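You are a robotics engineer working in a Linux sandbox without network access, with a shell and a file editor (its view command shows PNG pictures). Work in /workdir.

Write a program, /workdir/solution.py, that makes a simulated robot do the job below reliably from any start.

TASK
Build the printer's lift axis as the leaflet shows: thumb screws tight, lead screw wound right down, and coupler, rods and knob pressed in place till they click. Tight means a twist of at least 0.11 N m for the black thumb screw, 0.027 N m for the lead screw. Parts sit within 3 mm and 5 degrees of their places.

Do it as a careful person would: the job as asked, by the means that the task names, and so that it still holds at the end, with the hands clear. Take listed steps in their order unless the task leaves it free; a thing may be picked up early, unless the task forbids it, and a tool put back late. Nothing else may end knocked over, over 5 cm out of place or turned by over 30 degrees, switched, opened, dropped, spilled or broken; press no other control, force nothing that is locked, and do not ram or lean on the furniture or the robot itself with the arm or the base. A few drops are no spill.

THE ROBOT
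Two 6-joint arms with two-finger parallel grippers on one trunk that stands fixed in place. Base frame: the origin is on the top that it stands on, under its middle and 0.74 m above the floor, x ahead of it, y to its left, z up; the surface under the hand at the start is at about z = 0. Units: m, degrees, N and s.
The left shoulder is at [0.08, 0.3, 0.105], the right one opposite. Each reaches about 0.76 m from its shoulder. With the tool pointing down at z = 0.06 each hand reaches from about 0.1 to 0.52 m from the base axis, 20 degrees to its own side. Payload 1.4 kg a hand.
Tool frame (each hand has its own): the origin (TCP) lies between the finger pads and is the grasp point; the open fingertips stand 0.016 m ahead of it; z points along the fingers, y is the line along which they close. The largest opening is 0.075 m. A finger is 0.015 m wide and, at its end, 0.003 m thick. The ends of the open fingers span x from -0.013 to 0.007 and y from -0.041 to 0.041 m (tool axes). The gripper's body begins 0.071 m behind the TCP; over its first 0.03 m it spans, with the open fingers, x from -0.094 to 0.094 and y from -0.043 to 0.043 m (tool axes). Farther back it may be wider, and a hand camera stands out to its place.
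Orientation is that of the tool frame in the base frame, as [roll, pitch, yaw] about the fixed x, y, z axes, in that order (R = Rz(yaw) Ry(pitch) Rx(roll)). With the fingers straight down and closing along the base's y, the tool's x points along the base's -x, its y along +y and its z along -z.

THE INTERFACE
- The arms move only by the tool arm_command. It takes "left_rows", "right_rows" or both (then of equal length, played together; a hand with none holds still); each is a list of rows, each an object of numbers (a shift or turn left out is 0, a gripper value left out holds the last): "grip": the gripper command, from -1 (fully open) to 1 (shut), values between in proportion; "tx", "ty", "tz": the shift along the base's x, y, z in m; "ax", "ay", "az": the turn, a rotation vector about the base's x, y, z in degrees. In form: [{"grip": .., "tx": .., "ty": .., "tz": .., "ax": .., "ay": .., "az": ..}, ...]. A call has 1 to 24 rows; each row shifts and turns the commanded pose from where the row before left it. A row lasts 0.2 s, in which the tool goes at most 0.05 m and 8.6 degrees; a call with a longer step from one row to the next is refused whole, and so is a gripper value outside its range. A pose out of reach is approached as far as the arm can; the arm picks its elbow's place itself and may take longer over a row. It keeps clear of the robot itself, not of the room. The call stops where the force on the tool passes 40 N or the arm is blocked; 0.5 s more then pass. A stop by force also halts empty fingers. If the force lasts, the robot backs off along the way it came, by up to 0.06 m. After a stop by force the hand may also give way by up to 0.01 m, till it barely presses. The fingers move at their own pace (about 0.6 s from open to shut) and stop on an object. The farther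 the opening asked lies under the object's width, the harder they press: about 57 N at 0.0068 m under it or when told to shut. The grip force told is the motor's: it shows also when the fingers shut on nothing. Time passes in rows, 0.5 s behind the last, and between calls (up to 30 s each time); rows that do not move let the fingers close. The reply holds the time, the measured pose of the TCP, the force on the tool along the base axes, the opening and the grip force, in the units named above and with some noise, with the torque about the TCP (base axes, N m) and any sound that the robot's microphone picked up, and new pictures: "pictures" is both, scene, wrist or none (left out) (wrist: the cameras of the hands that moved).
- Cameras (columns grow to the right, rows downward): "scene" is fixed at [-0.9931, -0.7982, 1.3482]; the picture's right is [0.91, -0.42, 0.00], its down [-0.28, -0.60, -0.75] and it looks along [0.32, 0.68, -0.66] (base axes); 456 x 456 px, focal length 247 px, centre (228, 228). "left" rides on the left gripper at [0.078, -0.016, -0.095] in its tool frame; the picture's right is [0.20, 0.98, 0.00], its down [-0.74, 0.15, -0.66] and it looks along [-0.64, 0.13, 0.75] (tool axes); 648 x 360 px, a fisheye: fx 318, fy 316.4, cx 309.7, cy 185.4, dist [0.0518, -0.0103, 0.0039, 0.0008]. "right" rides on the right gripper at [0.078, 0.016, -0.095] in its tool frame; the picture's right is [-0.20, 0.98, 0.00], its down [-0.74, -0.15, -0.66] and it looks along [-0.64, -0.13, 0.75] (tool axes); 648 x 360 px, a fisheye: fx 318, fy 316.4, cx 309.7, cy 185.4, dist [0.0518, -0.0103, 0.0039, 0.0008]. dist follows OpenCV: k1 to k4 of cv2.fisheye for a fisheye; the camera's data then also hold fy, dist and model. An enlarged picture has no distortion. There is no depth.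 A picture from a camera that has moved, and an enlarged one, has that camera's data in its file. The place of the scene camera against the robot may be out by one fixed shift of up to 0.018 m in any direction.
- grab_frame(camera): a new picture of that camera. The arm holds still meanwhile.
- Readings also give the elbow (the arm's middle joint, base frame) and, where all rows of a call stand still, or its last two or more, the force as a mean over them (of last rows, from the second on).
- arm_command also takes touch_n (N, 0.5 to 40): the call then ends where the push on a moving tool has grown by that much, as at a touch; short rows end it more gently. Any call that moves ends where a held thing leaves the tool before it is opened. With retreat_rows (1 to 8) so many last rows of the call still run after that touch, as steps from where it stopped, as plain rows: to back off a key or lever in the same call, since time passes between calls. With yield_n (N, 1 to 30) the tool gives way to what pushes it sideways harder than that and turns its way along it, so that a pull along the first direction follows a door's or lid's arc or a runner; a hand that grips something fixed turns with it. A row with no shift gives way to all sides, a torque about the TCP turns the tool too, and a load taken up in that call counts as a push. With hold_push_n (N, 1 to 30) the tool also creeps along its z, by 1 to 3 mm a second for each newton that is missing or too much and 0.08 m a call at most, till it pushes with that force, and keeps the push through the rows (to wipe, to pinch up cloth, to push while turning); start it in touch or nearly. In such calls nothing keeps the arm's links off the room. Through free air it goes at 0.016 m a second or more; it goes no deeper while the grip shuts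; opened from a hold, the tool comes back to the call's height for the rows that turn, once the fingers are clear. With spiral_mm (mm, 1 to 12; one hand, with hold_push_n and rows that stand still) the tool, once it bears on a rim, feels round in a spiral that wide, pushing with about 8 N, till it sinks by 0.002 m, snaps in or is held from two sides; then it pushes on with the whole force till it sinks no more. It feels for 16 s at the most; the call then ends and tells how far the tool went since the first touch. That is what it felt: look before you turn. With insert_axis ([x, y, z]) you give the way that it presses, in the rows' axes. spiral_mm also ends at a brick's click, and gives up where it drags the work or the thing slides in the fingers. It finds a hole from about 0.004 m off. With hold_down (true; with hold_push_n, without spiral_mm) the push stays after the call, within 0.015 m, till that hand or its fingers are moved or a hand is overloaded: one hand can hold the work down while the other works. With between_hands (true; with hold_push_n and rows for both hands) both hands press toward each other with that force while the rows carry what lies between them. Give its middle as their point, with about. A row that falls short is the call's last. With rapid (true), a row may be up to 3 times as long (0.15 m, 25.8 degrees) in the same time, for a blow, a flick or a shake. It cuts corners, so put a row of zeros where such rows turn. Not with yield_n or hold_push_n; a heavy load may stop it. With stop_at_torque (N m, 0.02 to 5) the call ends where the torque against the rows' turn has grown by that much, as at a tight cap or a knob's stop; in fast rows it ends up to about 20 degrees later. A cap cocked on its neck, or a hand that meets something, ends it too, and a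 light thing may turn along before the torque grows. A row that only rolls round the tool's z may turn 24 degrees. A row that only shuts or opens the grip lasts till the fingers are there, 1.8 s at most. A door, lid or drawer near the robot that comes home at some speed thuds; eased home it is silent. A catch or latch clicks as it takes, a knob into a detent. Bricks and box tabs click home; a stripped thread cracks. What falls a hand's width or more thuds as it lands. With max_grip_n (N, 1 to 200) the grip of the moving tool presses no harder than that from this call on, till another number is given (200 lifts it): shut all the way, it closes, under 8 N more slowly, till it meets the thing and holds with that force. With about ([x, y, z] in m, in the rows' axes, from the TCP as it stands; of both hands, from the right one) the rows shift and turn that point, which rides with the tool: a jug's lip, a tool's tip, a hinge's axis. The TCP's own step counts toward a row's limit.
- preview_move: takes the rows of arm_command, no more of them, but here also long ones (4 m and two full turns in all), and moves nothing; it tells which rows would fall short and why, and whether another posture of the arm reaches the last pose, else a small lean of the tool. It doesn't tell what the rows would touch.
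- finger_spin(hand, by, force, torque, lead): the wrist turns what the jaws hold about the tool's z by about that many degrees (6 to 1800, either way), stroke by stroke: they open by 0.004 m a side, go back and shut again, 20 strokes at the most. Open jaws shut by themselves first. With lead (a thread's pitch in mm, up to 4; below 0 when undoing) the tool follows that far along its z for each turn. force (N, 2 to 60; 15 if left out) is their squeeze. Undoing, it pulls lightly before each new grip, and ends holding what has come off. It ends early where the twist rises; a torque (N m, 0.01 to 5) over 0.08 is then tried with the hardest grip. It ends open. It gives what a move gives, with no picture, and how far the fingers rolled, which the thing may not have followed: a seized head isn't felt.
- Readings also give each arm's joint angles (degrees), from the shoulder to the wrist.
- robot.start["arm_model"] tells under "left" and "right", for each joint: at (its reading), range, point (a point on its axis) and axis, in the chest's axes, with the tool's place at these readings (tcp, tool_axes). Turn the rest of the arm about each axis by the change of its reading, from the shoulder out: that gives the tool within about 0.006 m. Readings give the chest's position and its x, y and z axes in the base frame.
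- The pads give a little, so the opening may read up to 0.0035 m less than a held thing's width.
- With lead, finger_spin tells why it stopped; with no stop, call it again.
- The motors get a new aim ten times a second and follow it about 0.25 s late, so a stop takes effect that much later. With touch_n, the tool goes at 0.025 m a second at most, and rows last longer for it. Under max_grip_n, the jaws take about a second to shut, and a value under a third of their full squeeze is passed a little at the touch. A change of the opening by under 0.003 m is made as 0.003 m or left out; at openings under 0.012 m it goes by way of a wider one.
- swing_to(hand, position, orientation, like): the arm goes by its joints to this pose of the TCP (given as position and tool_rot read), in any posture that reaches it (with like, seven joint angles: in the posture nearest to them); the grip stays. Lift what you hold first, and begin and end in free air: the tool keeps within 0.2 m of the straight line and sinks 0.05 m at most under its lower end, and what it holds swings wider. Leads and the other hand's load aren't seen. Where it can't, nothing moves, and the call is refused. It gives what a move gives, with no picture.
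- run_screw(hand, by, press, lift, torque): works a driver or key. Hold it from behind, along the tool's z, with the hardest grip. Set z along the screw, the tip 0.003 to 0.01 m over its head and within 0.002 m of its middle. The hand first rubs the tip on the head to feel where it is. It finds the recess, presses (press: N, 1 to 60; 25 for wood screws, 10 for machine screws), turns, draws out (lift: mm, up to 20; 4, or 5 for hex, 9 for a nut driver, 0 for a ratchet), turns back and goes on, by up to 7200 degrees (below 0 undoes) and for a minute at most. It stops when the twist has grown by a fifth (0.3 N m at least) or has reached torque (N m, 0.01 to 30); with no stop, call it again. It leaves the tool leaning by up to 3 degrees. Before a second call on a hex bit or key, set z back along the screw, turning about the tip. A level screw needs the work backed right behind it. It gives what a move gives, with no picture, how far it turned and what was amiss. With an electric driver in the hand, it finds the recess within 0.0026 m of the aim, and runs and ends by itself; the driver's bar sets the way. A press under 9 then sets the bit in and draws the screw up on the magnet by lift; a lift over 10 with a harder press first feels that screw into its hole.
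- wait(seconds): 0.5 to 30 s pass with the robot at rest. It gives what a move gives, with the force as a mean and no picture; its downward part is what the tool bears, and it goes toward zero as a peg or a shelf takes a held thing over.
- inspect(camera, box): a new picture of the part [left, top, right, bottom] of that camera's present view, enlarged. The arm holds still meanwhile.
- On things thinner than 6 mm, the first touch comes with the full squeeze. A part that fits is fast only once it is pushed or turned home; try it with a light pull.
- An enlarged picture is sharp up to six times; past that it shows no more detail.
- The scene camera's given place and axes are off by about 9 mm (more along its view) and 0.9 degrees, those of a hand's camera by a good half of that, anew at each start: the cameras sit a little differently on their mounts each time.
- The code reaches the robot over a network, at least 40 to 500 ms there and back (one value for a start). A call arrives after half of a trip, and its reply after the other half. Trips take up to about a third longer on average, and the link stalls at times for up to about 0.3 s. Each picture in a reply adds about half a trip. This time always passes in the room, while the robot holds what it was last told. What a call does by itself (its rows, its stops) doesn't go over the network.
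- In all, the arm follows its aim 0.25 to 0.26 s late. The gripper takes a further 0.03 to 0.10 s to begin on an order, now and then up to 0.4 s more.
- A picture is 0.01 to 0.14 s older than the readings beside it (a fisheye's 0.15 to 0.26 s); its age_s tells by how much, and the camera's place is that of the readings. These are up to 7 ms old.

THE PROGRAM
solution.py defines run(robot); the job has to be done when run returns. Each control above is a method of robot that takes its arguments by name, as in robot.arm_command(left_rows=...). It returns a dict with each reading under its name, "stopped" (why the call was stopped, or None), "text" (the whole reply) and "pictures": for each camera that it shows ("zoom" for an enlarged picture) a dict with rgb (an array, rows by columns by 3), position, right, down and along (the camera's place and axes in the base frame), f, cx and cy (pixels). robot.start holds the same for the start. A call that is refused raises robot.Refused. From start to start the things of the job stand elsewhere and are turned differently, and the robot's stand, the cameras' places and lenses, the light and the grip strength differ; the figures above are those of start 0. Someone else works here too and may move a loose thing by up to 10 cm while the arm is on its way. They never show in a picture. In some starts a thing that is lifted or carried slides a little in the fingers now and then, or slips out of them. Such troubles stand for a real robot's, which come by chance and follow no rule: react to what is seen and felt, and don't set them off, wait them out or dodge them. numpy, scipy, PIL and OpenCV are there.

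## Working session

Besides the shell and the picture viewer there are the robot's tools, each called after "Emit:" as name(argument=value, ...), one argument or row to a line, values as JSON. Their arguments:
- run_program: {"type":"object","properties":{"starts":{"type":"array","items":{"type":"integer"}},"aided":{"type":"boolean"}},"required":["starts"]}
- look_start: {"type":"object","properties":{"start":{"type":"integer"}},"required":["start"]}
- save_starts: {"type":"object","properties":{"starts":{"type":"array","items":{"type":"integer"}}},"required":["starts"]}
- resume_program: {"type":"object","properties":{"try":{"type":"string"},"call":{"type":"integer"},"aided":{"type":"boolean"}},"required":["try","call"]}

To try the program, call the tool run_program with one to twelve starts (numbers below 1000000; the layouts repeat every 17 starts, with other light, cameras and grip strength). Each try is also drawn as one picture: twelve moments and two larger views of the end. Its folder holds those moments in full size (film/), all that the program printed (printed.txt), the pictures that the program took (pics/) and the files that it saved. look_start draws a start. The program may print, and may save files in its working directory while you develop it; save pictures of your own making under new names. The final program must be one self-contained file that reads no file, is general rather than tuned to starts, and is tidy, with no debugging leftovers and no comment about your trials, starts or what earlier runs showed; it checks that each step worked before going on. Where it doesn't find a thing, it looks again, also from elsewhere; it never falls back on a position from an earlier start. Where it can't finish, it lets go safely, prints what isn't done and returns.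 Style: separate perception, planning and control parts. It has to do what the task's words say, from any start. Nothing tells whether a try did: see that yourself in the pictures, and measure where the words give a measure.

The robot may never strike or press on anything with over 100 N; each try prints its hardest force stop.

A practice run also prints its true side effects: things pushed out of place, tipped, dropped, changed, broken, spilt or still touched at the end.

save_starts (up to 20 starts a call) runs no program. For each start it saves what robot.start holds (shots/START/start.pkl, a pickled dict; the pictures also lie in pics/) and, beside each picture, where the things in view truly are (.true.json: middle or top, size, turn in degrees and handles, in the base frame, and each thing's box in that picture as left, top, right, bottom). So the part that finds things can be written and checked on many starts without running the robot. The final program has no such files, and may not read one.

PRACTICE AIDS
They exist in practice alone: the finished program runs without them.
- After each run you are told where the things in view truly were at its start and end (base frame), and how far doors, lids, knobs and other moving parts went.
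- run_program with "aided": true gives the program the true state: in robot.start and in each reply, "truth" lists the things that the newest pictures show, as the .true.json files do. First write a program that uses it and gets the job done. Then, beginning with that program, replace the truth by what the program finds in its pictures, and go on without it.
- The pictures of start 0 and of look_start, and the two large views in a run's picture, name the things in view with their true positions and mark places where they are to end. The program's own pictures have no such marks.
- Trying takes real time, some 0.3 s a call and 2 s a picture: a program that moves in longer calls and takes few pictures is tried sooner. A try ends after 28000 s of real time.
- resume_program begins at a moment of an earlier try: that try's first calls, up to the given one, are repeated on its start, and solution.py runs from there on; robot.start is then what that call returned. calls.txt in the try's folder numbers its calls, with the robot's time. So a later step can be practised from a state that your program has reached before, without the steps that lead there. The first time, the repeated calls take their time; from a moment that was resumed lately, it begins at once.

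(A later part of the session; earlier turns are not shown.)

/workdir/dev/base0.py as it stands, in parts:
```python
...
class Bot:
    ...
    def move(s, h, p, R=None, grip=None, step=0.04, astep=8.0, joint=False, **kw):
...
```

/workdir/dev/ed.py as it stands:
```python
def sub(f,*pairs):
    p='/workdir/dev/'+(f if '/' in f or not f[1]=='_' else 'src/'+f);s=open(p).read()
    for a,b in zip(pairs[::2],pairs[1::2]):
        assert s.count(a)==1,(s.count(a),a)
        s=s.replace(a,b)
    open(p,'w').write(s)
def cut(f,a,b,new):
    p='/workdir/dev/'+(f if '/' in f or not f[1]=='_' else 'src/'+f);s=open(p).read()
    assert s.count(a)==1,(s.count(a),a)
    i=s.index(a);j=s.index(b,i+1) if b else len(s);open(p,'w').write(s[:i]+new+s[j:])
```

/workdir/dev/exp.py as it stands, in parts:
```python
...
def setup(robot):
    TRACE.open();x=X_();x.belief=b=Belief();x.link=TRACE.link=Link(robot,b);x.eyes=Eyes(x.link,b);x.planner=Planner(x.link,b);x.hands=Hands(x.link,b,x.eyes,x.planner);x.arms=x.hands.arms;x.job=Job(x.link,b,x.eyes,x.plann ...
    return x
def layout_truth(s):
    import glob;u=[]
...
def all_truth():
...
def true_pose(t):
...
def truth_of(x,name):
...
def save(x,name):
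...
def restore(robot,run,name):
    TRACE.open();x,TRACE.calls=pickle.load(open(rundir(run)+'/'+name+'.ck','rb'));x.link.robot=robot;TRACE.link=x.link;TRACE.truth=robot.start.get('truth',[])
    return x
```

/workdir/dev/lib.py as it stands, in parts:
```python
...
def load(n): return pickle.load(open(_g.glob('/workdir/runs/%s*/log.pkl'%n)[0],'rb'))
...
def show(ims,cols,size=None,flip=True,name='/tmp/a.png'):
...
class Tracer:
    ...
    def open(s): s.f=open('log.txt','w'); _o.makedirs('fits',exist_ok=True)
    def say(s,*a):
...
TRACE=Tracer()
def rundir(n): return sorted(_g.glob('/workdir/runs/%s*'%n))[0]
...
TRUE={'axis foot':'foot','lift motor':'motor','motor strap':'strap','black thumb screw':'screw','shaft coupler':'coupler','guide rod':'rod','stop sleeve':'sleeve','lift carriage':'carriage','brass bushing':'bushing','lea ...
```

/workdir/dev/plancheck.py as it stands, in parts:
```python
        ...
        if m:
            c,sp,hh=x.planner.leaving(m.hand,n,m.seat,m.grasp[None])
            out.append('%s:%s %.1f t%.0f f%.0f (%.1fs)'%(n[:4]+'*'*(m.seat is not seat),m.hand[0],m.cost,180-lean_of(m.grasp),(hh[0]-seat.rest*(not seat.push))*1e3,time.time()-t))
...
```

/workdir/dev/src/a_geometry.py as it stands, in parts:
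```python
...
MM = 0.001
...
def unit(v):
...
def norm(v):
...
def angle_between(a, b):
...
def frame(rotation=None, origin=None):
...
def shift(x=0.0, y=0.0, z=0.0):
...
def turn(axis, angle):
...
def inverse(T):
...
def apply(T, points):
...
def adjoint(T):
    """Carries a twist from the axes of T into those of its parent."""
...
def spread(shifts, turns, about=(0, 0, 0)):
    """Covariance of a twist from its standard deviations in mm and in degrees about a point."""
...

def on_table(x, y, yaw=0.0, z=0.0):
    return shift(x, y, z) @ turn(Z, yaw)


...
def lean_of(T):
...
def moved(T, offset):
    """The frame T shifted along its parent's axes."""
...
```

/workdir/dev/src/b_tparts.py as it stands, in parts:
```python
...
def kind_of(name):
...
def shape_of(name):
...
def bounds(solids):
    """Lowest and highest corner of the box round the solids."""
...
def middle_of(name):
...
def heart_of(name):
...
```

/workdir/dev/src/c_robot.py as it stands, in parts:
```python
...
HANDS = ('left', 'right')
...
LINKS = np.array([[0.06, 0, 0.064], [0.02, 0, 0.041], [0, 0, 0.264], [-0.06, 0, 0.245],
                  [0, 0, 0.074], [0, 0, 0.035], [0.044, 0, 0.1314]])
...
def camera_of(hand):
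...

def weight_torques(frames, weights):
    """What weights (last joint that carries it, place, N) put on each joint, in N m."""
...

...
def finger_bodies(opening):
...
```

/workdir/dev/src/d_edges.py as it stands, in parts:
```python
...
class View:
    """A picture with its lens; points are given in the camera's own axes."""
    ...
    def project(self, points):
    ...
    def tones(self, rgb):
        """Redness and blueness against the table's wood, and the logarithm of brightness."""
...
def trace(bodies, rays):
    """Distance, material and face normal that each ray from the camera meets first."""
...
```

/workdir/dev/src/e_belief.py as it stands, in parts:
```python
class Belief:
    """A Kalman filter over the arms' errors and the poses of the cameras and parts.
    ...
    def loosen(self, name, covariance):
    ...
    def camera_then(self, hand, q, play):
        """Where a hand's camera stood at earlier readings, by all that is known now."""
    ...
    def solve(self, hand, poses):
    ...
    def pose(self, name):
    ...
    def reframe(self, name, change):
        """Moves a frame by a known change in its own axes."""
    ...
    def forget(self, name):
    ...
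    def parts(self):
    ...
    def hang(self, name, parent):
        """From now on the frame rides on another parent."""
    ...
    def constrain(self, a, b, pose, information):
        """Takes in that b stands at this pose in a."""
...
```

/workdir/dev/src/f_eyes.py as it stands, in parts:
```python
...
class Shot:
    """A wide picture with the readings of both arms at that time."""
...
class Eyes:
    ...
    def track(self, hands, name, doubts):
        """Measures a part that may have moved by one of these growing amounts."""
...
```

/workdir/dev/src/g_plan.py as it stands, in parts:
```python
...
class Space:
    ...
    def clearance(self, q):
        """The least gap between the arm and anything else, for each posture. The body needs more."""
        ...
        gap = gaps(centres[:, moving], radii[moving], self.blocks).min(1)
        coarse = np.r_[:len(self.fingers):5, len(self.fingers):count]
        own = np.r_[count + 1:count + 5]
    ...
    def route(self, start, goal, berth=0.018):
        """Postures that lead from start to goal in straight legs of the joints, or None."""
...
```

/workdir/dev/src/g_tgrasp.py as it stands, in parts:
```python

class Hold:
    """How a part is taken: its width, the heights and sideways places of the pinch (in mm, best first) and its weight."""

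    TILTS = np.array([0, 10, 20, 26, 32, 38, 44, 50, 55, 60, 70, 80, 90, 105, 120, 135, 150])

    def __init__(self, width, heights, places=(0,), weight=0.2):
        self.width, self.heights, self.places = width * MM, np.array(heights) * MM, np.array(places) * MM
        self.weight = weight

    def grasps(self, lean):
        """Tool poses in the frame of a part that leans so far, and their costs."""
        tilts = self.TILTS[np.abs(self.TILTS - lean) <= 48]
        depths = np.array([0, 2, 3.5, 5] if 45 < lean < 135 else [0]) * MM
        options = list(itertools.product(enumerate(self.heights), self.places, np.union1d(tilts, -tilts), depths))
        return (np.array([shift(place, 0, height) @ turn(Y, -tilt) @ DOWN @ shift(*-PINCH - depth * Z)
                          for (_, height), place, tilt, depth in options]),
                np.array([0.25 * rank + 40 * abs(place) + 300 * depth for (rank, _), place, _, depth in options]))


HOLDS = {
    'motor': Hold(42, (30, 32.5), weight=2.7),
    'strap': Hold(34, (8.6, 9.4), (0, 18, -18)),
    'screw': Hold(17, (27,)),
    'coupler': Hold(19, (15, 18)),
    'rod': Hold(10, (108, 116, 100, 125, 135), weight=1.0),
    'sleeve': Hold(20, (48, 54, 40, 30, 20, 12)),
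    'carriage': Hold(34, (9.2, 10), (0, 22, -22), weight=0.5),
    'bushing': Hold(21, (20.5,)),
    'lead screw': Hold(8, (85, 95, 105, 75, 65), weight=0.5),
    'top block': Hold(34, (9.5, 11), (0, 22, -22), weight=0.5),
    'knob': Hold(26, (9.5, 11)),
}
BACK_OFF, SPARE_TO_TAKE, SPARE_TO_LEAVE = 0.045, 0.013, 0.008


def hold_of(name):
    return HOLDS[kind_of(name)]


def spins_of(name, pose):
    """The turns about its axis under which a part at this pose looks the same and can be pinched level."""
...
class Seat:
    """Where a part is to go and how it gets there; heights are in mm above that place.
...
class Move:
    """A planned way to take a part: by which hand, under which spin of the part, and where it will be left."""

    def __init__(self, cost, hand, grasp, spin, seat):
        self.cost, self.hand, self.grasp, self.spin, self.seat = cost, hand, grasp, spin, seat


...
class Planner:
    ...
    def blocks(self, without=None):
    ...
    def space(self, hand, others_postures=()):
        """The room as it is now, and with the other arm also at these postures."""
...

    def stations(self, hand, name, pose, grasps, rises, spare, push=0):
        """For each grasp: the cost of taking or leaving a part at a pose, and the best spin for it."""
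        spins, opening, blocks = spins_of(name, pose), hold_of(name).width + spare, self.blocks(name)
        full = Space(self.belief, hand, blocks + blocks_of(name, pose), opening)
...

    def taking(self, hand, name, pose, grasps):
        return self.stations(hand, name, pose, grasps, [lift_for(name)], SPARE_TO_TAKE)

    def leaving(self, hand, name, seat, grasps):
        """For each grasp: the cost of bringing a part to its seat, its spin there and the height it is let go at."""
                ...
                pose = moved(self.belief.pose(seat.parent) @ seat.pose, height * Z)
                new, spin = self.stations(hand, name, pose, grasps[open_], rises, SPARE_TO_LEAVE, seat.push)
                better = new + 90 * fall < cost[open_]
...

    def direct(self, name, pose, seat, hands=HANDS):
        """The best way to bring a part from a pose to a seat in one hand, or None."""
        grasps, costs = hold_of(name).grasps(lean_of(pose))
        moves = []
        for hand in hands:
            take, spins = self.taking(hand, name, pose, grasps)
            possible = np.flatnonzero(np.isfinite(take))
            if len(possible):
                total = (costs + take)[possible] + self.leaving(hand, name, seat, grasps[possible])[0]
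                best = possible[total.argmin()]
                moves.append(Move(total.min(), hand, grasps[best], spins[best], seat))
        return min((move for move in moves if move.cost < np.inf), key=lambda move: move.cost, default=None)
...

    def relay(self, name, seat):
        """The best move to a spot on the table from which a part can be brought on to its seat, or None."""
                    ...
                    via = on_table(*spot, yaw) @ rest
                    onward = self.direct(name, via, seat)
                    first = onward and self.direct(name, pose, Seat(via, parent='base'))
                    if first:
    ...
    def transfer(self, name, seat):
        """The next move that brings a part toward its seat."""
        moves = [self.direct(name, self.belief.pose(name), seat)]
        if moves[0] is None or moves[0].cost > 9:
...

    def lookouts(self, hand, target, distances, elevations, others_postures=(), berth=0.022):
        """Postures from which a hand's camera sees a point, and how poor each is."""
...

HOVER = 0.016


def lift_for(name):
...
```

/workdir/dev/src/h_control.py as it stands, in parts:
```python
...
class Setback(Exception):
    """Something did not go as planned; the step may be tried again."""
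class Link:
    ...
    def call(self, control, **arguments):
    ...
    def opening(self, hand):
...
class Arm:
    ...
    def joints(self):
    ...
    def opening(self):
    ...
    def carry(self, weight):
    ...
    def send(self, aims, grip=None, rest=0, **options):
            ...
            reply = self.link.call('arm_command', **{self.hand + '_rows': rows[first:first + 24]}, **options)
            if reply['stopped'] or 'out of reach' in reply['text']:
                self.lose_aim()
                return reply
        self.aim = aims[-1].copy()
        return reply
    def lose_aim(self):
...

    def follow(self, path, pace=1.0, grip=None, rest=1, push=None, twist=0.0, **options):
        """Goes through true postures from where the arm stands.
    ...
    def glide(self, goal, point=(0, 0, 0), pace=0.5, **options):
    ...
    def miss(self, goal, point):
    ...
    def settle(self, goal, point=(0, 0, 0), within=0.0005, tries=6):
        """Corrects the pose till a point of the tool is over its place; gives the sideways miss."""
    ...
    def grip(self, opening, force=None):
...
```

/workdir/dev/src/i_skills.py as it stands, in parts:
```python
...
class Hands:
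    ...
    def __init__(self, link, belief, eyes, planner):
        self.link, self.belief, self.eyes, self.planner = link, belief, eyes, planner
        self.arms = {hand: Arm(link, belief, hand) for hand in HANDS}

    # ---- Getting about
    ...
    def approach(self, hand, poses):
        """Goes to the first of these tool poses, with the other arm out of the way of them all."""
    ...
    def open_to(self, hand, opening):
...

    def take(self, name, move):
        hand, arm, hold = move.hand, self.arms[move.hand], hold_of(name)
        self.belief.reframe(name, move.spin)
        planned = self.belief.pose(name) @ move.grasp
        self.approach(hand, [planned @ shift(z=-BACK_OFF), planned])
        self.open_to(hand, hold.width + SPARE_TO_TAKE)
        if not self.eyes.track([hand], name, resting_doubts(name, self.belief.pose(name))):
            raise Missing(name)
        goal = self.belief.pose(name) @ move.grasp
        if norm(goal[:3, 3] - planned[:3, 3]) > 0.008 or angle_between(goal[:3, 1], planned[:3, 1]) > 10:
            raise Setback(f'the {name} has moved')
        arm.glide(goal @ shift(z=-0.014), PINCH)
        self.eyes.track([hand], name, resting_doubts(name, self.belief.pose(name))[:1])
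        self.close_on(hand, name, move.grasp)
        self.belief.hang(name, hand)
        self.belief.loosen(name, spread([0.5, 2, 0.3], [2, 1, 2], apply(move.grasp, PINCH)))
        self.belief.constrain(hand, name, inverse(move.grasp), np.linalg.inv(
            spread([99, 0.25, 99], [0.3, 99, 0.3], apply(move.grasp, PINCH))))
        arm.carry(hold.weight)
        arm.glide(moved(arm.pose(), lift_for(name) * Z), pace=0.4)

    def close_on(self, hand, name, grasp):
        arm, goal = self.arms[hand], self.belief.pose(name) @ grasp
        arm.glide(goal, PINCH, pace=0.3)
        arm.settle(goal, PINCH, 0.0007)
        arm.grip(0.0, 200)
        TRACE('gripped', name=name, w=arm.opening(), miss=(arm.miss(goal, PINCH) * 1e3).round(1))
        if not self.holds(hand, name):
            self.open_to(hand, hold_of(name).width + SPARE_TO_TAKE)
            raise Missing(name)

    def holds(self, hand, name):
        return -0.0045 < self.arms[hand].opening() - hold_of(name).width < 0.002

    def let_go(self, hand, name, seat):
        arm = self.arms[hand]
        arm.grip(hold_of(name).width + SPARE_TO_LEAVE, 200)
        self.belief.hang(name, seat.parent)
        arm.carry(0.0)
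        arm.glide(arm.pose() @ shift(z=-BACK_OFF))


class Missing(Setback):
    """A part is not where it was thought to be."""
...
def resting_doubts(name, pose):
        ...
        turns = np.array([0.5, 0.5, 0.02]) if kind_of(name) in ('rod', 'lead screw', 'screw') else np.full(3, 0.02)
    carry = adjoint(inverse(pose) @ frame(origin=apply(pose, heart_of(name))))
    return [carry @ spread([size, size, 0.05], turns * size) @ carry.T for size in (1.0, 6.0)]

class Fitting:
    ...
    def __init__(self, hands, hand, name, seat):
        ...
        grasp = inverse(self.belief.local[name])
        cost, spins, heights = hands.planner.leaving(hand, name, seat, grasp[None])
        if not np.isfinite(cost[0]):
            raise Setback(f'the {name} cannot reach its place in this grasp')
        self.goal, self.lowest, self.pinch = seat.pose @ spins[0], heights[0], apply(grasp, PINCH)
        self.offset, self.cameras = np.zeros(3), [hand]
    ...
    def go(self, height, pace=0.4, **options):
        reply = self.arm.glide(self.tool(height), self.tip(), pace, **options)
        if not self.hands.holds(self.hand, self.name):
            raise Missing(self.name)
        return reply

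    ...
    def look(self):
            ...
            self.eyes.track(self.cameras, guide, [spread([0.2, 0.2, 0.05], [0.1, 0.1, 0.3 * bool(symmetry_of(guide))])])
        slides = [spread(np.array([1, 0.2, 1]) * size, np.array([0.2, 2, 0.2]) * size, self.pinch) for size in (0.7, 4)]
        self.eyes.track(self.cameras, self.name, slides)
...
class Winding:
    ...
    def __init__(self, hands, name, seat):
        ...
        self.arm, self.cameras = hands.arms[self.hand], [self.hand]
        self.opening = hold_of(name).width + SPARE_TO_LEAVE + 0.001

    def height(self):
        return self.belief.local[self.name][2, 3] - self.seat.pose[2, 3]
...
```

View /workdir/runs/022_start10/film.png

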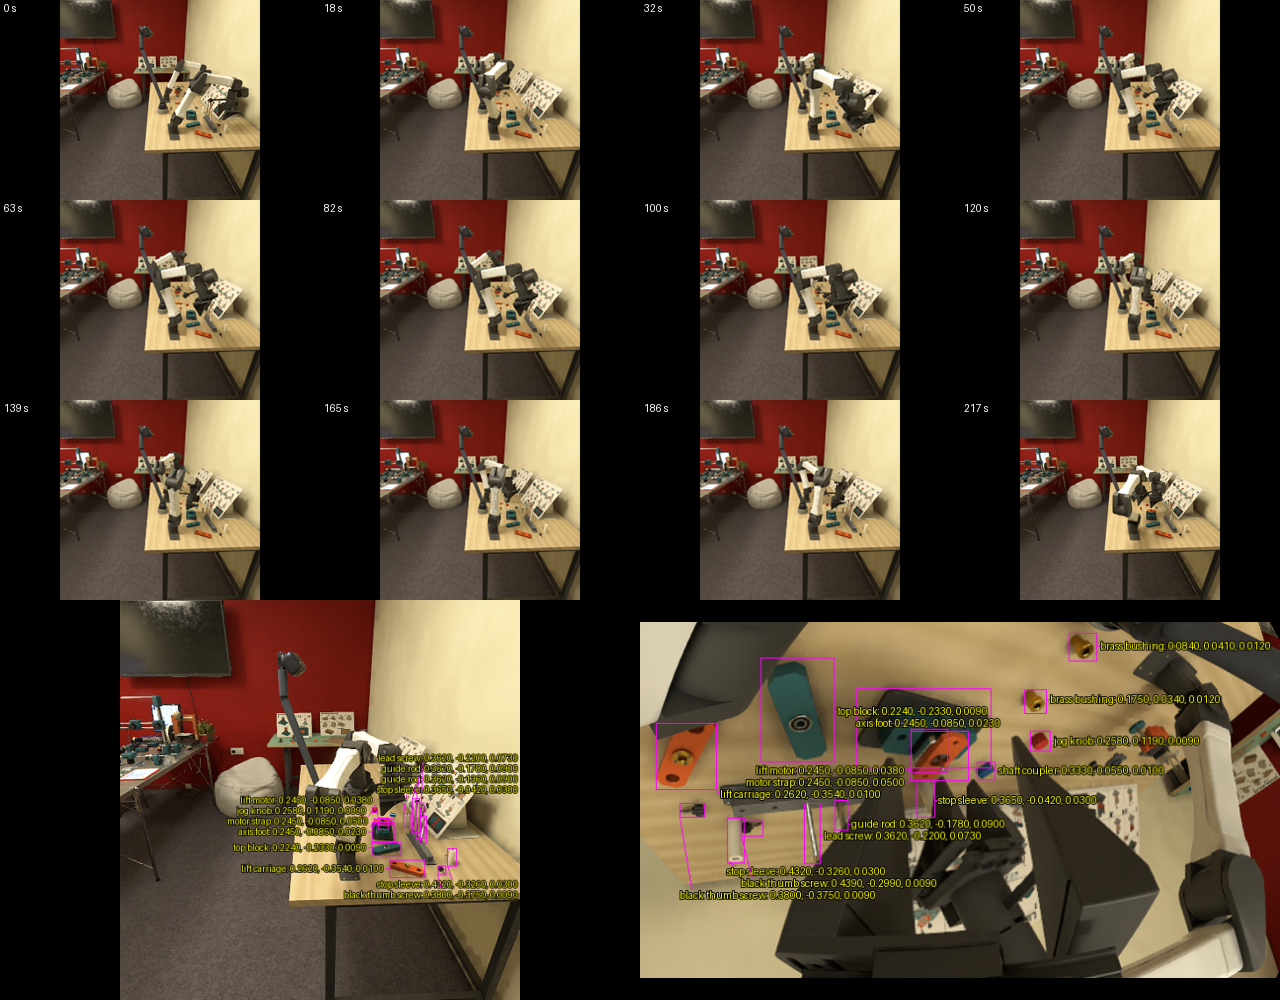

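```bash
cd /workdir/dev; python3 - <<'E'
from ed import *
sub('a_geometry.py','''def on_table(''','''def carried(T, covariance):
    """The covariance of a twist of T, in the axes of its parent."""
    return adjoint(T) @ covariance @ adjoint(T).T


def on_table(''')
cut('g_tgrasp.py','class Hold:','def spins_of(','''class Hold:
    """A way to pinch a part: its width there, the heights and sideways places of the pinch (best first)
    and how much wider the fingers open to take it; all in mm. An endwise pinch closes along the part's axis."""

    TILTS = np.array([0, 10, 20, 26, 32, 38, 44, 50, 55, 60, 70, 80, 90, 105, 120, 135, 150])

    def __init__(self, width, heights, places=(0,), spare=13, endwise=False):
        self.width, self.heights, self.places = width * MM, np.array(heights) * MM, np.array(places) * MM
        self.spare, self.endwise = spare * MM, endwise

    def narrow(self):
        return Hold(self.width / MM, self.heights / MM, self.places / MM, spare=6)

    def grasps(self, lean):
        """Tool poses in the frame of a part that leans so far, and their costs."""
        tilts = self.TILTS[np.abs(self.TILTS - lean) <= 48]
        depths = np.array([0, 2, 3.5, 5] if 45 < lean < 135 else [0]) * MM
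        options = list(itertools.product(enumerate(self.heights), self.places, np.union1d(tilts, -tilts), depths))
        across = turn(X, 90) if self.endwise else np.eye(4)
        return (np.array([shift(place, 0, height) @ across @ turn(Y, -tilt) @ DOWN @ shift(*-PINCH - depth * Z)
                          for (_, height), place, tilt, depth in options]),
                np.array([0.25 * rank + 40 * abs(place) + 300 * depth for (rank, _), place, _, depth in options]))


HOLDS = {
    'foot': Hold(54, (19,), (36, -36, 42, -42)),
    'motor': Hold(42, (30, 32.5)),
    'strap': Hold(34, (8.6, 9.4), (0, 18, -18)),
    'screw': Hold(17, (27,)),
    'coupler': Hold(19, (15, 18)),
    'rod': Hold(10, (108, 116, 100, 125, 135)),
    'sleeve': Hold(20, (48, 54, 40, 30, 20, 12)),
    'carriage': Hold(34, (9.2, 10), (0, 22, -22)),
    'bushing': Hold(21, (20.5,)),
    'lead screw': Hold(8, (85, 95, 105, 75, 65)),
    'top block': Hold(34, (9.5, 11), (0, 22, -22)),
    'knob': Hold(26, (9.5, 11)),
}
WEIGHTS = {'foot': 2.0, 'motor': 2.7, 'rod': 1.0, 'carriage': 0.5, 'lead screw': 0.5, 'top block': 0.5}
BACK_OFF, SPARE_TO_LEAVE, HOVER = 0.045, 0.008, 0.016


def hold_of(name):
    return HOLDS[kind_of(name)]


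def holds_for(name, pose):
    """The usual hold of a part, then those for one that lies close to something."""
    length = bounds(shape_of(name))[1][2] / MM
    holds = [hold_of(name), hold_of(name).narrow()]
    if 80 < lean_of(pose) < 100 and length < 62:
        holds.append(Hold(length, (length / 2,), spare=9, endwise=True))
    return holds


def lift_for(name):
    """How far a part is raised to be free of what it stood in."""
    return 0.032 if kind_of(name) in ('rod', 'lead screw', 'screw') else 0.02


''')
cut('g_tgrasp.py','\n\nHOVER = 0.016',None,'')
sub('g_tgrasp.py','''    def __init__(self, cost, hand, grasp, spin, seat):
        self.cost, self.hand, self.grasp, self.spin, self.seat = cost, hand, grasp, spin, seat
''','''    def __init__(self, cost, hand, hold, grasp, spin, seat):
        self.cost, self.hand, self.hold, self.grasp, self.spin, self.seat = cost, hand, hold, grasp, spin, seat
''','grasps, rises, spare, push=0):','grasps, rises, opening, push=0):','spins, opening, blocks = spins_of(name, pose), hold_of(name).width + spare, self.blocks(name)','spins, blocks = spins_of(name, pose), self.blocks(name)',
'''    def taking(self, hand, name, pose, grasps):
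        return self.stations(hand, name, pose, grasps, [lift_for(name)], SPARE_TO_TAKE)

    def leaving(self, hand, name, seat, grasps):''','''    def taking(self, hand, name, pose, hold, grasps):
        return self.stations(hand, name, pose, grasps, [lift_for(name)], hold.width + hold.spare)

    def leaving(self, hand, name, seat, hold, grasps):''','rises, SPARE_TO_LEAVE, seat.push)','rises, hold.width + SPARE_TO_LEAVE, seat.push)',
'def direct(self, name, pose, seat, hands=HANDS):','def direct(self, name, pose, seat, hold):','grasps, costs = hold_of(name).grasps(lean_of(pose))\n        moves = []\n        for hand in hands:','grasps, costs = hold.grasps(lean_of(pose))\n        moves = []\n        for hand in HANDS:',
'self.taking(hand, name, pose, grasps)','self.taking(hand, name, pose, hold, grasps)','self.leaving(hand, name, seat, grasps[possible])','self.leaving(hand, name, seat, hold, grasps[possible])','Move(total.min(), hand, grasps[best]','Move(total.min(), hand, hold, grasps[best]',
'def relay(self, name, seat):','def relay(self, name, seat, hold):','self.direct(name, via, seat)','self.direct(name, via, seat, hold_of(name))',"Seat(via, parent='base'))","Seat(via, parent='base'), hold)")
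cut('g_tgrasp.py',"        moves = [self.direct(name, self.belief.pose(name), seat)]","    def lookouts(",'''        pose = self.belief.pose(name)
        for hold in holds_for(name, pose):
            grasps = hold.grasps(lean_of(pose))[0]
            if any(np.isfinite(self.taking(hand, name, pose, hold, grasps)[0]).any() for hand in HANDS):
                moves = [None if hold.endwise else self.direct(name, pose, seat, hold)]
                if moves[0] is None or moves[0].cost > 9:
                    moves.append(self.relay(name, seat, hold))
                if any(moves):
                    return min(filter(None, moves), key=lambda move: move.cost)
        return None

''')
cut('i_skills.py','    def take(self, name, move):','class Missing(','''    def take(self, name, move):
        hand, arm = move.hand, self.arms[move.hand]
        self.belief.reframe(name, move.spin)
        planned = self.belief.pose(name) @ move.grasp
        self.approach(hand, [planned @ shift(z=-BACK_OFF), planned])
        self.open_to(hand, move.hold.width + move.hold.spare)
        if not self.eyes.track([hand], name, resting_doubts(name, self.belief.pose(name))):
            raise Missing(name)
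        goal = self.belief.pose(name) @ move.grasp
        if norm(goal[:3, 3] - planned[:3, 3]) > 0.008 or angle_between(goal[:3, 1], planned[:3, 1]) > 10:
            raise Setback(f'the {name} has moved')
        arm.glide(goal @ shift(z=-0.014), PINCH)
        if self.eyes.track([hand], name, resting_doubts(name, self.belief.pose(name))[:1]) is False:
            raise Missing(name)
        self.close_on(hand, name, move.hold, move.grasp)
        arm.carry(WEIGHTS.get(kind_of(name), 0.2))
        arm.glide(moved(arm.pose(), lift_for(name) * Z), pace=0.4)

    def close_on(self, hand, name, hold, grasp):
        arm, goal = self.arms[hand], self.belief.pose(name) @ grasp
        arm.glide(goal, PINCH, pace=0.3)
        arm.settle(goal, PINCH, 0.0007)
        arm.grip(0.0, 200)
        TRACE('gripped', name=name, w=arm.opening(), miss=(arm.miss(goal, PINCH) * 1e3).round(1))
        self.hold[hand] = hold
        if not self.holds(hand):
            self.open_to(hand, hold.width + hold.spare)
            raise Missing(name)
        self.belief.hang(name, hand)
        self.belief.loosen(name, carried(grasp, spread([0.5, 2, 0.3], [2, 1, 2], PINCH)))
        self.belief.constrain(hand, name, inverse(grasp), np.linalg.inv(carried(grasp, spread([99, 0.25, 99], [0.3, 99, 0.3], PINCH))))

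    def holds(self, hand):
        return -0.0045 < self.arms[hand].opening() - self.hold[hand].width < 0.002

    def let_go(self, hand, name, seat):
        arm = self.arms[hand]
        arm.grip(self.hold[hand].width + SPARE_TO_LEAVE, 200)
        self.belief.hang(name, seat.parent)
        arm.carry(0.0)
        arm.glide(arm.pose() @ shift(z=-BACK_OFF))


''')
sub('i_skills.py',"        self.arms = {hand: Arm(link, belief, hand) for hand in HANDS}\n","        self.arms, self.hold = {hand: Arm(link, belief, hand) for hand in HANDS}, {}\n",
'''    carry = adjoint(inverse(pose) @ frame(origin=apply(pose, heart_of(name))))
    return [carry @ spread([size, size, 0.05], turns * size) @ carry.T for size in (1.0, 6.0)]''','''    level = inverse(pose) @ frame(origin=apply(pose, heart_of(name)))
    return [carried(level, spread([size, size, 0.05], turns * size)) for size in (1.0, 6.0)]''',
"hands.planner.leaving(hand, name, seat, grasp[None])","hands.planner.leaving(hand, name, seat, hands.hold[hand], grasp[None])",
"self.goal, self.lowest, self.pinch = seat.pose @ spins[0], heights[0], apply(grasp, PINCH)","self.goal, self.lowest, self.grasp = seat.pose @ spins[0], heights[0], grasp",
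"        if not self.hands.holds(self.hand, self.name):\n            raise Missing(self.name)\n        return reply","        if not self.hands.holds(self.hand):\n            raise Missing(self.name)\n        return reply",
"slides = [spread(np.array([1, 0.2, 1]) * size, np.array([0.2, 2, 0.2]) * size, self.pinch) for size in (0.7, 4)]","slides = [carried(self.grasp, spread(np.array([1, 0.2, 1]) * size, np.array([0.2, 2, 0.2]) * size, PINCH)) for size in (0.7, 4)]",
"if not self.hands.holds(self.hand, self.name):\n            self.arm.grip","if not self.hands.holds(self.hand):\n            self.arm.grip",
"        self.opening = hold_of(name).width + SPARE_TO_LEAVE + 0.001\n","        self.opening = hold_of(name).width + SPARE_TO_LEAVE + 0.001\n        hands.hold[self.hand] = hold_of(name)\n")
sub('plancheck.py',"n,m.seat,m.grasp[None])","n,m.seat,m.hold,m.grasp[None])")
sub('exp.py',"    return x\ndef layout","    return x\ndef layout","x.link.robot=robot;TRACE.link","x.link.robot=robot;x.hands.__dict__.setdefault('hold',{});TRACE.link")
open('exp.py','a').write('''def cheat(x,n):
    b=x.belief;x.link.call('grab_frame',camera='scene');others=[apply(b.pose(k),middle_of(k)) for k in b.parts() if k!=n and kind_of(k)==kind_of(n)]
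    c=[t for t in all_truth() if TRUE.get(t['name'])==kind_of(n) and not any(norm(t['centre']-o)<0.015 for o in others)]
    T=true_pose(c[0]);b.put(n,'base',T,resting_doubts(n,T)[0]*9);TRACE.say('CHEAT',n,c[0]['centre'])
def steps(x,names):
    for n in names:
        for k in range(3):
            try: h=x.belief.parent[n] if x.belief.parent[n] in HANDS else x.job.fetch(n);break
            except Setback as e: TRACE.say('SETBACK',e);cheat(x,n)
        x.job.put(h,n,SEATS[n]);TRACE.say('truth',truth_of(x,n),truth_of(x,'foot'))
        if SEATS[n].thread: save(x,'in '+n);x.job.wind(n)
        save(x,n)
''')
E
cd /tmp; cat > t3.py <<'E'
import sys;sys.path.insert(0,'/workdir/dev')
from exp import *
x,_=pickle.load(open(rundir('022_start10')+'/strap.ck','rb'));b=x.belief
for n in('screw 1','screw 2','coupler'):
    t=time.time();m=x.planner.transfer(n,SEATS[n]);print(n,m and (m.cost,m.hand,m.hold.spare,m.hold.endwise,180-lean_of(m.grasp),m.seat.pose[:3,3]),time.time()-t)
E
python3 t3.py
cat > /workdir/solution.py <<'E'
import sys; sys.path.insert(0,'/workdir/dev')
from exp import *
def run(robot):
    x=restore(robot,'022_start10','strap');TRACE.quiet=('settle',)
    steps(x,list(SEATS)[2:7])
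E
```

```text
screw 1 (np.float64(8.927628965341214), 'right', 0.009000000000000001, True, 90.0, array([0.2837, 0.0263, 0.0083])) 4.79790735244751
screw 2 (np.float64(6.311744618278885), 'right', 0.013000000000000001, False, 59.999999999999986, array([ 0.   , -0.031,  0.036])) 0.04167008399963379
coupler (np.float64(6.268077833855315), 'right', 0.013000000000000001, False, 44.0, array([0.   , 0.   , 0.057])) 0.047905683517456055
```

Emit:
resume_program(
  try="022_start10",
  call=135,
  aided=true,
)

```text
start 10: the program crashed; ended at 258 s after 19 calls; force stops 0; side effects: none; picture: runs/023_start10/film.png
truly, at the start (base frame, m): axis foot middle [0.245, -0.085, 0.023], turned -101.0 degrees; motor strap middle [0.18, 0.171, 0.004], turned -101.0 degrees; stop sleeve middle [0.432, -0.326, 0.03], turned -118.0 degrees; stop sleeve middle [0.365, -0.042, 0.03], turned -116.0 degrees; lift carriage middle [0.262, -0.354, 0.01], turned -31.0 degrees; top block middle [0.224, -0.233, 0.009], turned -163.0 degrees; black thumb screw middle [0.418, -0.24, 0.009], turned -160.0 degrees; guide rod middle [0.362, -0.136, 0.09], turned 90.0 degrees; black thumb screw middle [0.38, -0.375, 0.009], turned -90.0 degrees; guide rod middle [0.362, -0.178, 0.09], turned 90.0 degrees; shaft coupler middle [0.333, 0.055, 0.01], turned -90.0 degrees; lead screw middle [0.362, -0.22, 0.073], turned 90.0 degrees; jog knob middle [0.258, 0.119, 0.009], turned -17.0 degrees; filament drive wheel middle [0.33, 0.372, 0.009], turned 90.0 degrees; output bearing middle [0.267, 0.372, 0.004], turned 90.0 degrees; gearbox cover middle [0.324, 0.459, 0.007], turned -100.0 degrees
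truly, at the end (base frame, m): axis foot middle [0.245, -0.085, 0.023], turned -101.0 degrees; lift motor middle [0.245, -0.085, 0.038], turned 169.0 degrees; motor strap middle [0.245, -0.085, 0.05], turned -101.0 degrees; stop sleeve middle [0.432, -0.326, 0.03], turned -118.0 degrees; stop sleeve middle [0.365, -0.042, 0.03], turned -116.0 degrees; lift carriage middle [0.262, -0.354, 0.01], turned -31.0 degrees; top block middle [0.224, -0.233, 0.009], turned -163.0 degrees; black thumb screw middle [0.439, -0.299, 0.009], turned -160.0 degrees; guide rod middle [0.362, -0.136, 0.09], turned 90.0 degrees; black thumb screw middle [0.38, -0.375, 0.009], turned -90.0 degrees; guide rod middle [0.362, -0.178, 0.09], turned 90.0 degrees; shaft coupler middle [0.333, 0.055, 0.01], turned -90.0 degrees; lead screw middle [0.362, -0.22, 0.073], turned 90.0 degrees; jog knob middle [0.258, 0.119, 0.009], turned -17.0 degrees; ring gear middle [0.214, 0.476, 0.015], turned -82.0 degrees; output carrier middle [0.197, 0.385, 0.018], turned -105.0 degrees
Traceback (most recent call last):
  File "solution.py", line 5, in run
    steps(x,list(SEATS)[2:7])
    ~~~~~^^^^^^^^^^^^^^^^^^^^
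  File "/workdir/dev/exp.py", line 86, in steps
    x.job.put(h,n,SEATS[n]);TRACE.say('truth',truth_of(x,n),truth_of(x,'foot'))
              ^
UnboundLocalError: cannot access local variable 'h' where it is not associated with a value
```

```bash
cd /workdir/runs; cut -c1-200 023_start10/log.txt | head -12; cat ../dev/fv.py; cd ../dev; python3 fv.py 023 2 500 0 1
```

```text
[135 216] move name=screw 1 hand=right cost=8.9276 tilt=90.0 pinch=[0.002 0.    0.016] relay=[0.284, 0.026, 0.008]
[137 225]   reply arm_command {} None ["right hand out of reach, approached as far as the arm can: row 3 (row 3: the arm can't take that pose from this posture; short by 0.012 m and 3.0 degrees)"]
[138 226]   reply arm_command {} None ['right hand out of reach, approached as far as the arm can: row 6 (row 6: the arm would meet the other arm; short by 0.031 m and 6.0 degrees)']
[139 228]   reply arm_command {} None ['right hand out of reach, approached as far as the arm can: row 1 (row 1: the arm would meet the other arm; short by 0.024 m and 4.0 degrees)']
[140 231] SETBACK the screw 1 is not where it was
[141 231] CHEAT screw 1 [0.439, -0.299, 0.009]
[141 231] move name=screw 1 hand=right cost=8.9276 tilt=90.0 pinch=[0.002 0.    0.016] relay=[0.284, 0.026, 0.008]
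[147 247] fit#0 right screw 1 sup 0.22 n 82 surprise 1.7 BAD [ 0.1 -3.  -4.   2.6 -0.   0. ]
[148 247] fit#1 right screw 1 sup 0.83 n 30 surprise 2.8  [  0.1 -10.8  13.5 -15.6   0.    0. ]
[148 247] SETBACK the screw 1 has moved
[149 247] CHEAT screw 1 [0.439, -0.299, 0.009]
[149 247] move name=screw 1 hand=right cost=8.9244 tilt=90.0 pinch=[-0.002  0.     0.016] relay=[0.284, 0.026, 0.008]
from lib import *
# python3 fv.py RUN cols size idx...  (-n: no overlay)
a=sys.argv[1:];plain='-n' in a
if plain: a.remove('-n')
run,cols,size=a[0],int(a[1]),int(a[2]);ims=[]
for i in a[3:]:
    f=getfit(run,i);im=f['view'].rgb.copy();k=size/max(im.shape[:2]);im=cv2.resize(im,None,fx=k,fy=k,interpolation=cv2.INTER_AREA)
    if not plain:
      for key,c in(('px0',(255,0,255)),('px',(0,255,0))):
        for p in f[key]:
            if np.abs(p).max()<5000: cv2.circle(im,tuple(int(round(((x+.5)*k-.5)*8)) for x in p),6,c,-1,cv2.LINE_AA,3)
    im=np.ascontiguousarray(im[::-1,::-1]);cv2.putText(im,'%s %s %.2f'%(i,f['name'],f['sup']),(3,14),0,0.5,(255,255,0),1);ims.append(im)
show(ims,cols,None,False)
```

View /tmp/a.png

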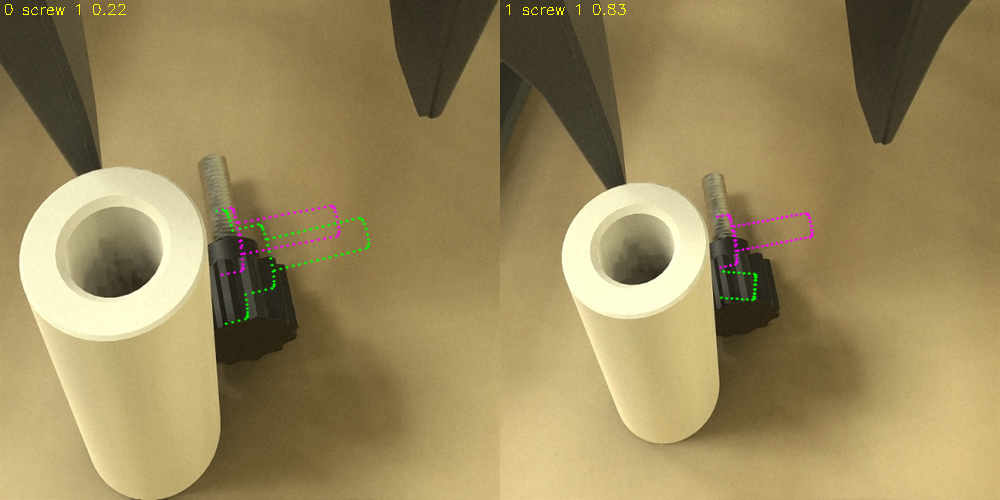

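```bash
cd /tmp; cat > t3.py <<'E'
import sys;sys.path.insert(0,'/workdir/dev')
from exp import *
x,_=pickle.load(open(rundir('022_start10')+'/strap.ck','rb'));b=x.belief;n='screw 1'
m=x.planner.transfer(n,SEATS[n]);T=b.pose(n)@m.spin@m.grasp@shift(z=-BACK_OFF);q=b.solve('right',T)
print(x.arms['right'].joints().round(),x.arms['left'].joints().round(),b.pose('left')[:3,3],b.pose('right')[:3,3])
sp=x.planner.space('right');r=sp.route(x.arms['right'].joints(),q);print(r.round(),sp.clearance(np.vstack([x.arms['right'].joints(),r])))
E
python3 t3.py; sed -n 134,141p /workdir/runs/023_start10/calls.txt | cut -c1-400; ls /workdir/runs/023_start10
```

```text
[ 58. -52. 121.  82.  -3.  26.] [-63.  37.  60.  77.  -6. -51.] [ 0.2347 -0.0824  0.1024] [ 0.0869 -0.1969  0.1833]
[[  57.  -59.   89.   76.    4.  -25.]
 [   3.   -0.   71.   62.   -5.  -99.]
 [   4.   11.   88.   68.   -3. -110.]
 [   6.   23.   91.   66.    0. -104.]] [0.029  0.03   0.03   0.03   0.0065]
134 216.2 s inspect
135 216.7 s inspect
136 224.8 s arm_command
137 226.2 s arm_command
138 228.4 s arm_command
139 229.4 s arm_command
140 230.6 s arm_command
141 230.9 s grab_frame
calls.txt
film
film.png
fits
log.txt
pics
printed.txt
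solution.py
```

```bash
cd /workdir/dev; python3 - <<'E'
from ed import *
sub('g_plan.py','''        coarse = np.r_[:len(self.fingers):5''','''        gap = np.minimum(gap, wrist_reach(q) - 0.055)
        coarse = np.r_[:len(self.fingers):5''')
sub('c_robot.py','''def weight_torques(''','''def wrist_reach(q):
    """How far the wrist is ahead of the shoulder's upright axis; near that axis the arm can't be steered."""
    upper, fore, hand = np.radians(np.cumsum(q[..., 1:4], -1)).T
    return (LINKS[1, 0] + LINKS[2, 2] * np.sin(upper) + LINKS[3, 2] * np.sin(fore) + LINKS[3, 0] * np.cos(fore)
            + LINKS[4, 2] * np.sin(hand))


def weight_torques(''')
sub('h_control.py','''            if reply['stopped'] or 'out of reach' in reply['text']:
                self.lose_aim()
                return reply
''','''            if 'out of reach' in reply['text']:
                self.find_aim()
                return {**reply, 'stopped': 'a pose was out of reach'}
            if reply['stopped']:
                self.lose_aim()
                return reply
''','''    def follow(self''','''    def find_aim(self):
        """Sets the motors' aim to where the arm stands."""
        self.lose_aim()
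        self.link.call('swing_to', hand=self.hand, position=self.link.readings[self.hand + '_position'],
                       orientation=self.link.readings[self.hand + '_tool_rot'], like=self.link.readings[self.hand + '_joint angles'])

    def follow(self''')
open('sv.py','w').write('''from exp import *
def survey(run):
    d=load(run);b=Belief();b.__dict__.update(d['b']);shots=d['shots']
    if isinstance(shots[0],dict):
        new=[]
        for s in shots:
            t=Shot.__new__(Shot);t.hand=s['hand'];t.view=View(s['pic'],d['tint'][s['hand']]);t.readings={h:(s['q'][h],s['play'][h],0.075) for h in HANDS};new.append(t)
        shots=new
    for n in b.parts():
        if n!='foot': b.forget(n)
    return b,shots,d['truth']
RUNS=['021_start0','021_start1','021_start2','022_start3','022_start10']
''')
E
cat > /tmp/t4.py <<'E'
import sys;sys.path.insert(0,'/workdir/dev')
from sv import *
b,shots,truth=survey('022_start3');show([s.view.rgb for s in shots[:9]],3,None)
print([s.view.table_tint for s in shots[::8]])
E
python3 /tmp/t4.py; python3 -c "
import cv2;i=cv2.imread('/tmp/a.png');cv2.imwrite('/tmp/a.png',cv2.resize(i,None,fx=.75,fy=.75,interpolation=cv2.INTER_AREA))"
```

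```text
[array([ 0.1752, -0.3489], dtype=float32), array([ 0.2505, -0.434 ], dtype=float32)]
```

View /tmp/a.png

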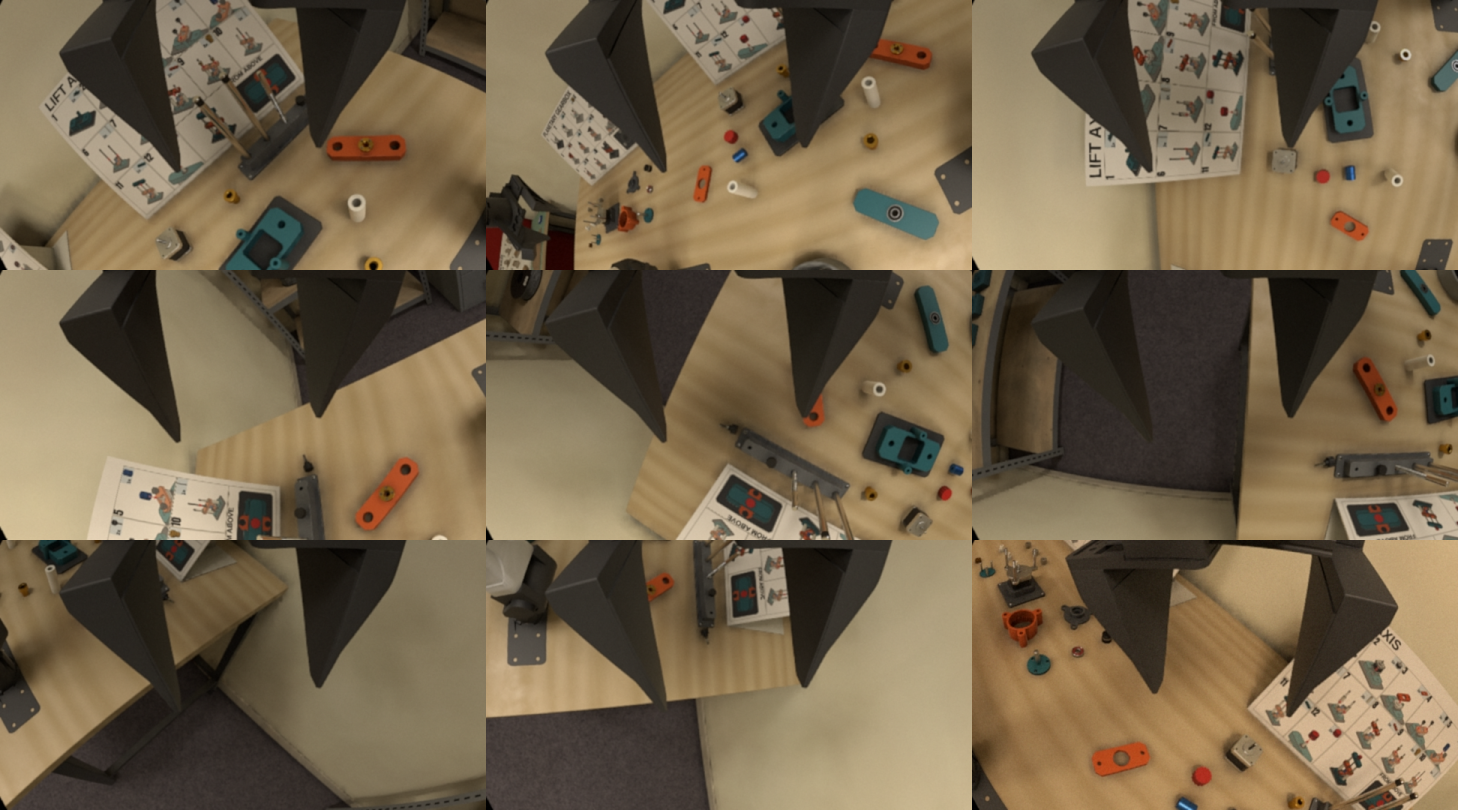

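```bash
cat > /tmp/t4.py <<'E'
import sys;sys.path.insert(0,'/workdir/dev')
from sv import *
import collections
acc=collections.defaultdict(list)
for run in RUNS:
    b,shots,truth=survey(run)
    for s in shots:
        cam,_=b.camera_then(s.hand,*s.readings[s.hand][:2]);inv=inverse(cam);v=s.view;t=v.tones(v.smooth)
        fing=[(finger_bodies(0.075),inverse(b.local[camera_of(s.hand)]))]
        def samp(P):
            P=apply(inv,P);px=v.project(P);ok=v.holds(px)&(P[:,2]>0.05)&(trace(fing,unit(P))[0]>9)&(np.linalg.norm(P,axis=1)<0.55)
            px=np.rint(px[ok]).astype(int);return t[px[:,1],px[:,0]]
        rng=np.random.default_rng(0);W=samp(np.c_[rng.uniform(0.05,0.42,2000),rng.uniform(-0.45,0.35,2000),np.zeros(2000)])
        if len(W)<100: continue
        ref=np.r_[0,0,np.median(W[:,2])];acc['wood'].append(W-ref)
        for th in truth:
            k=TRUE.get(th['name'],th['name'])
            if k in('foot','rod','lead screw','strap','carriage','top block'): continue
            off=np.array([[0,0,0],[2,0,0],[-2,0,0],[0,2,0],[0,-2,0]])*MM*(5 if k=='motor' else 2.5 if k!='screw' else 1)
            acc[k].append(samp(np.array(th['centre'])+off)-ref)
for k,a in acc.items():
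    a=np.vstack(a)
    if len(a)>20: print('%-22s'%k,len(a),*[np.percentile(a[:,i],[10,25,50,75,90]).round(2) for i in range(3)])
E
python3 /tmp/t4.py
```

```text
wood                   52180 [-0.1  -0.02 -0.01  0.01  0.03] [-0.04 -0.01  0.01  0.05  0.22] [-0.64 -0.22  0.    0.1   0.19]
motor                  162 [-0.14 -0.11 -0.1  -0.09 -0.07] [0.12 0.14 0.17 0.22 0.28] [-0.2  -0.11  0.    0.11  0.43]
sleeve                 315 [-0.09 -0.08 -0.07 -0.05 -0.03] [0.06 0.1  0.14 0.17 0.19] [-0.12  0.05  0.18  0.32  0.39]
bushing                257 [0.08 0.14 0.18 0.23 0.31] [-1.21 -0.99 -0.75 -0.62 -0.43] [-1.75 -1.07 -0.68 -0.39 -0.18]
screw                  241 [-0.09 -0.06 -0.03 -0.    0.01] [-0.02  0.01  0.05  0.11  0.16] [-1.48 -1.16 -0.59 -0.29 -0.01]
coupler                148 [-0.8  -0.76 -0.71 -0.65 -0.51] [0.57 0.69 0.74 0.77 0.8 ] [-0.87 -0.79 -0.68 -0.4  -0.16]
knob                   114 [0.92 1.   1.03 1.07 1.13] [0.04 0.06 0.09 0.12 0.16] [-0.82 -0.72 -0.66 -0.62 -0.59]
leaflet                87 [-0.11 -0.11 -0.1  -0.09 -0.08] [0.15 0.19 0.2  0.22 0.23] [-0.02  0.09  0.23  0.37  0.46]
filament drive wheel   125 [-0.08 -0.06 -0.02  0.01  0.05] [-0.09 -0.01  0.06  0.13  0.17] [-1.82 -1.75 -1.61 -1.48 -1.23]
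output bearing         136 [0.02 0.09 0.22 0.36 0.44] [0.03 0.08 0.12 0.16 0.19] [-1.   -0.81 -0.7  -0.56 -0.43]
output carrier         110 [-0.71 -0.63 -0.42 -0.23 -0.11] [0.12 0.2  0.26 0.32 0.34] [-0.9  -0.83 -0.72 -0.58 -0.45]
ring gear              114 [0.03 0.05 0.07 0.12 0.47] [-0.2  -0.04  0.    0.03  0.06] [-1.61 -1.17 -0.97 -0.81 -0.71]
gearbox cover          110 [-0.15 -0.14 -0.13 -0.11 -0.09] [0.16 0.22 0.25 0.26 0.28] [-1.48 -1.17 -1.01 -0.88 -0.77]
```

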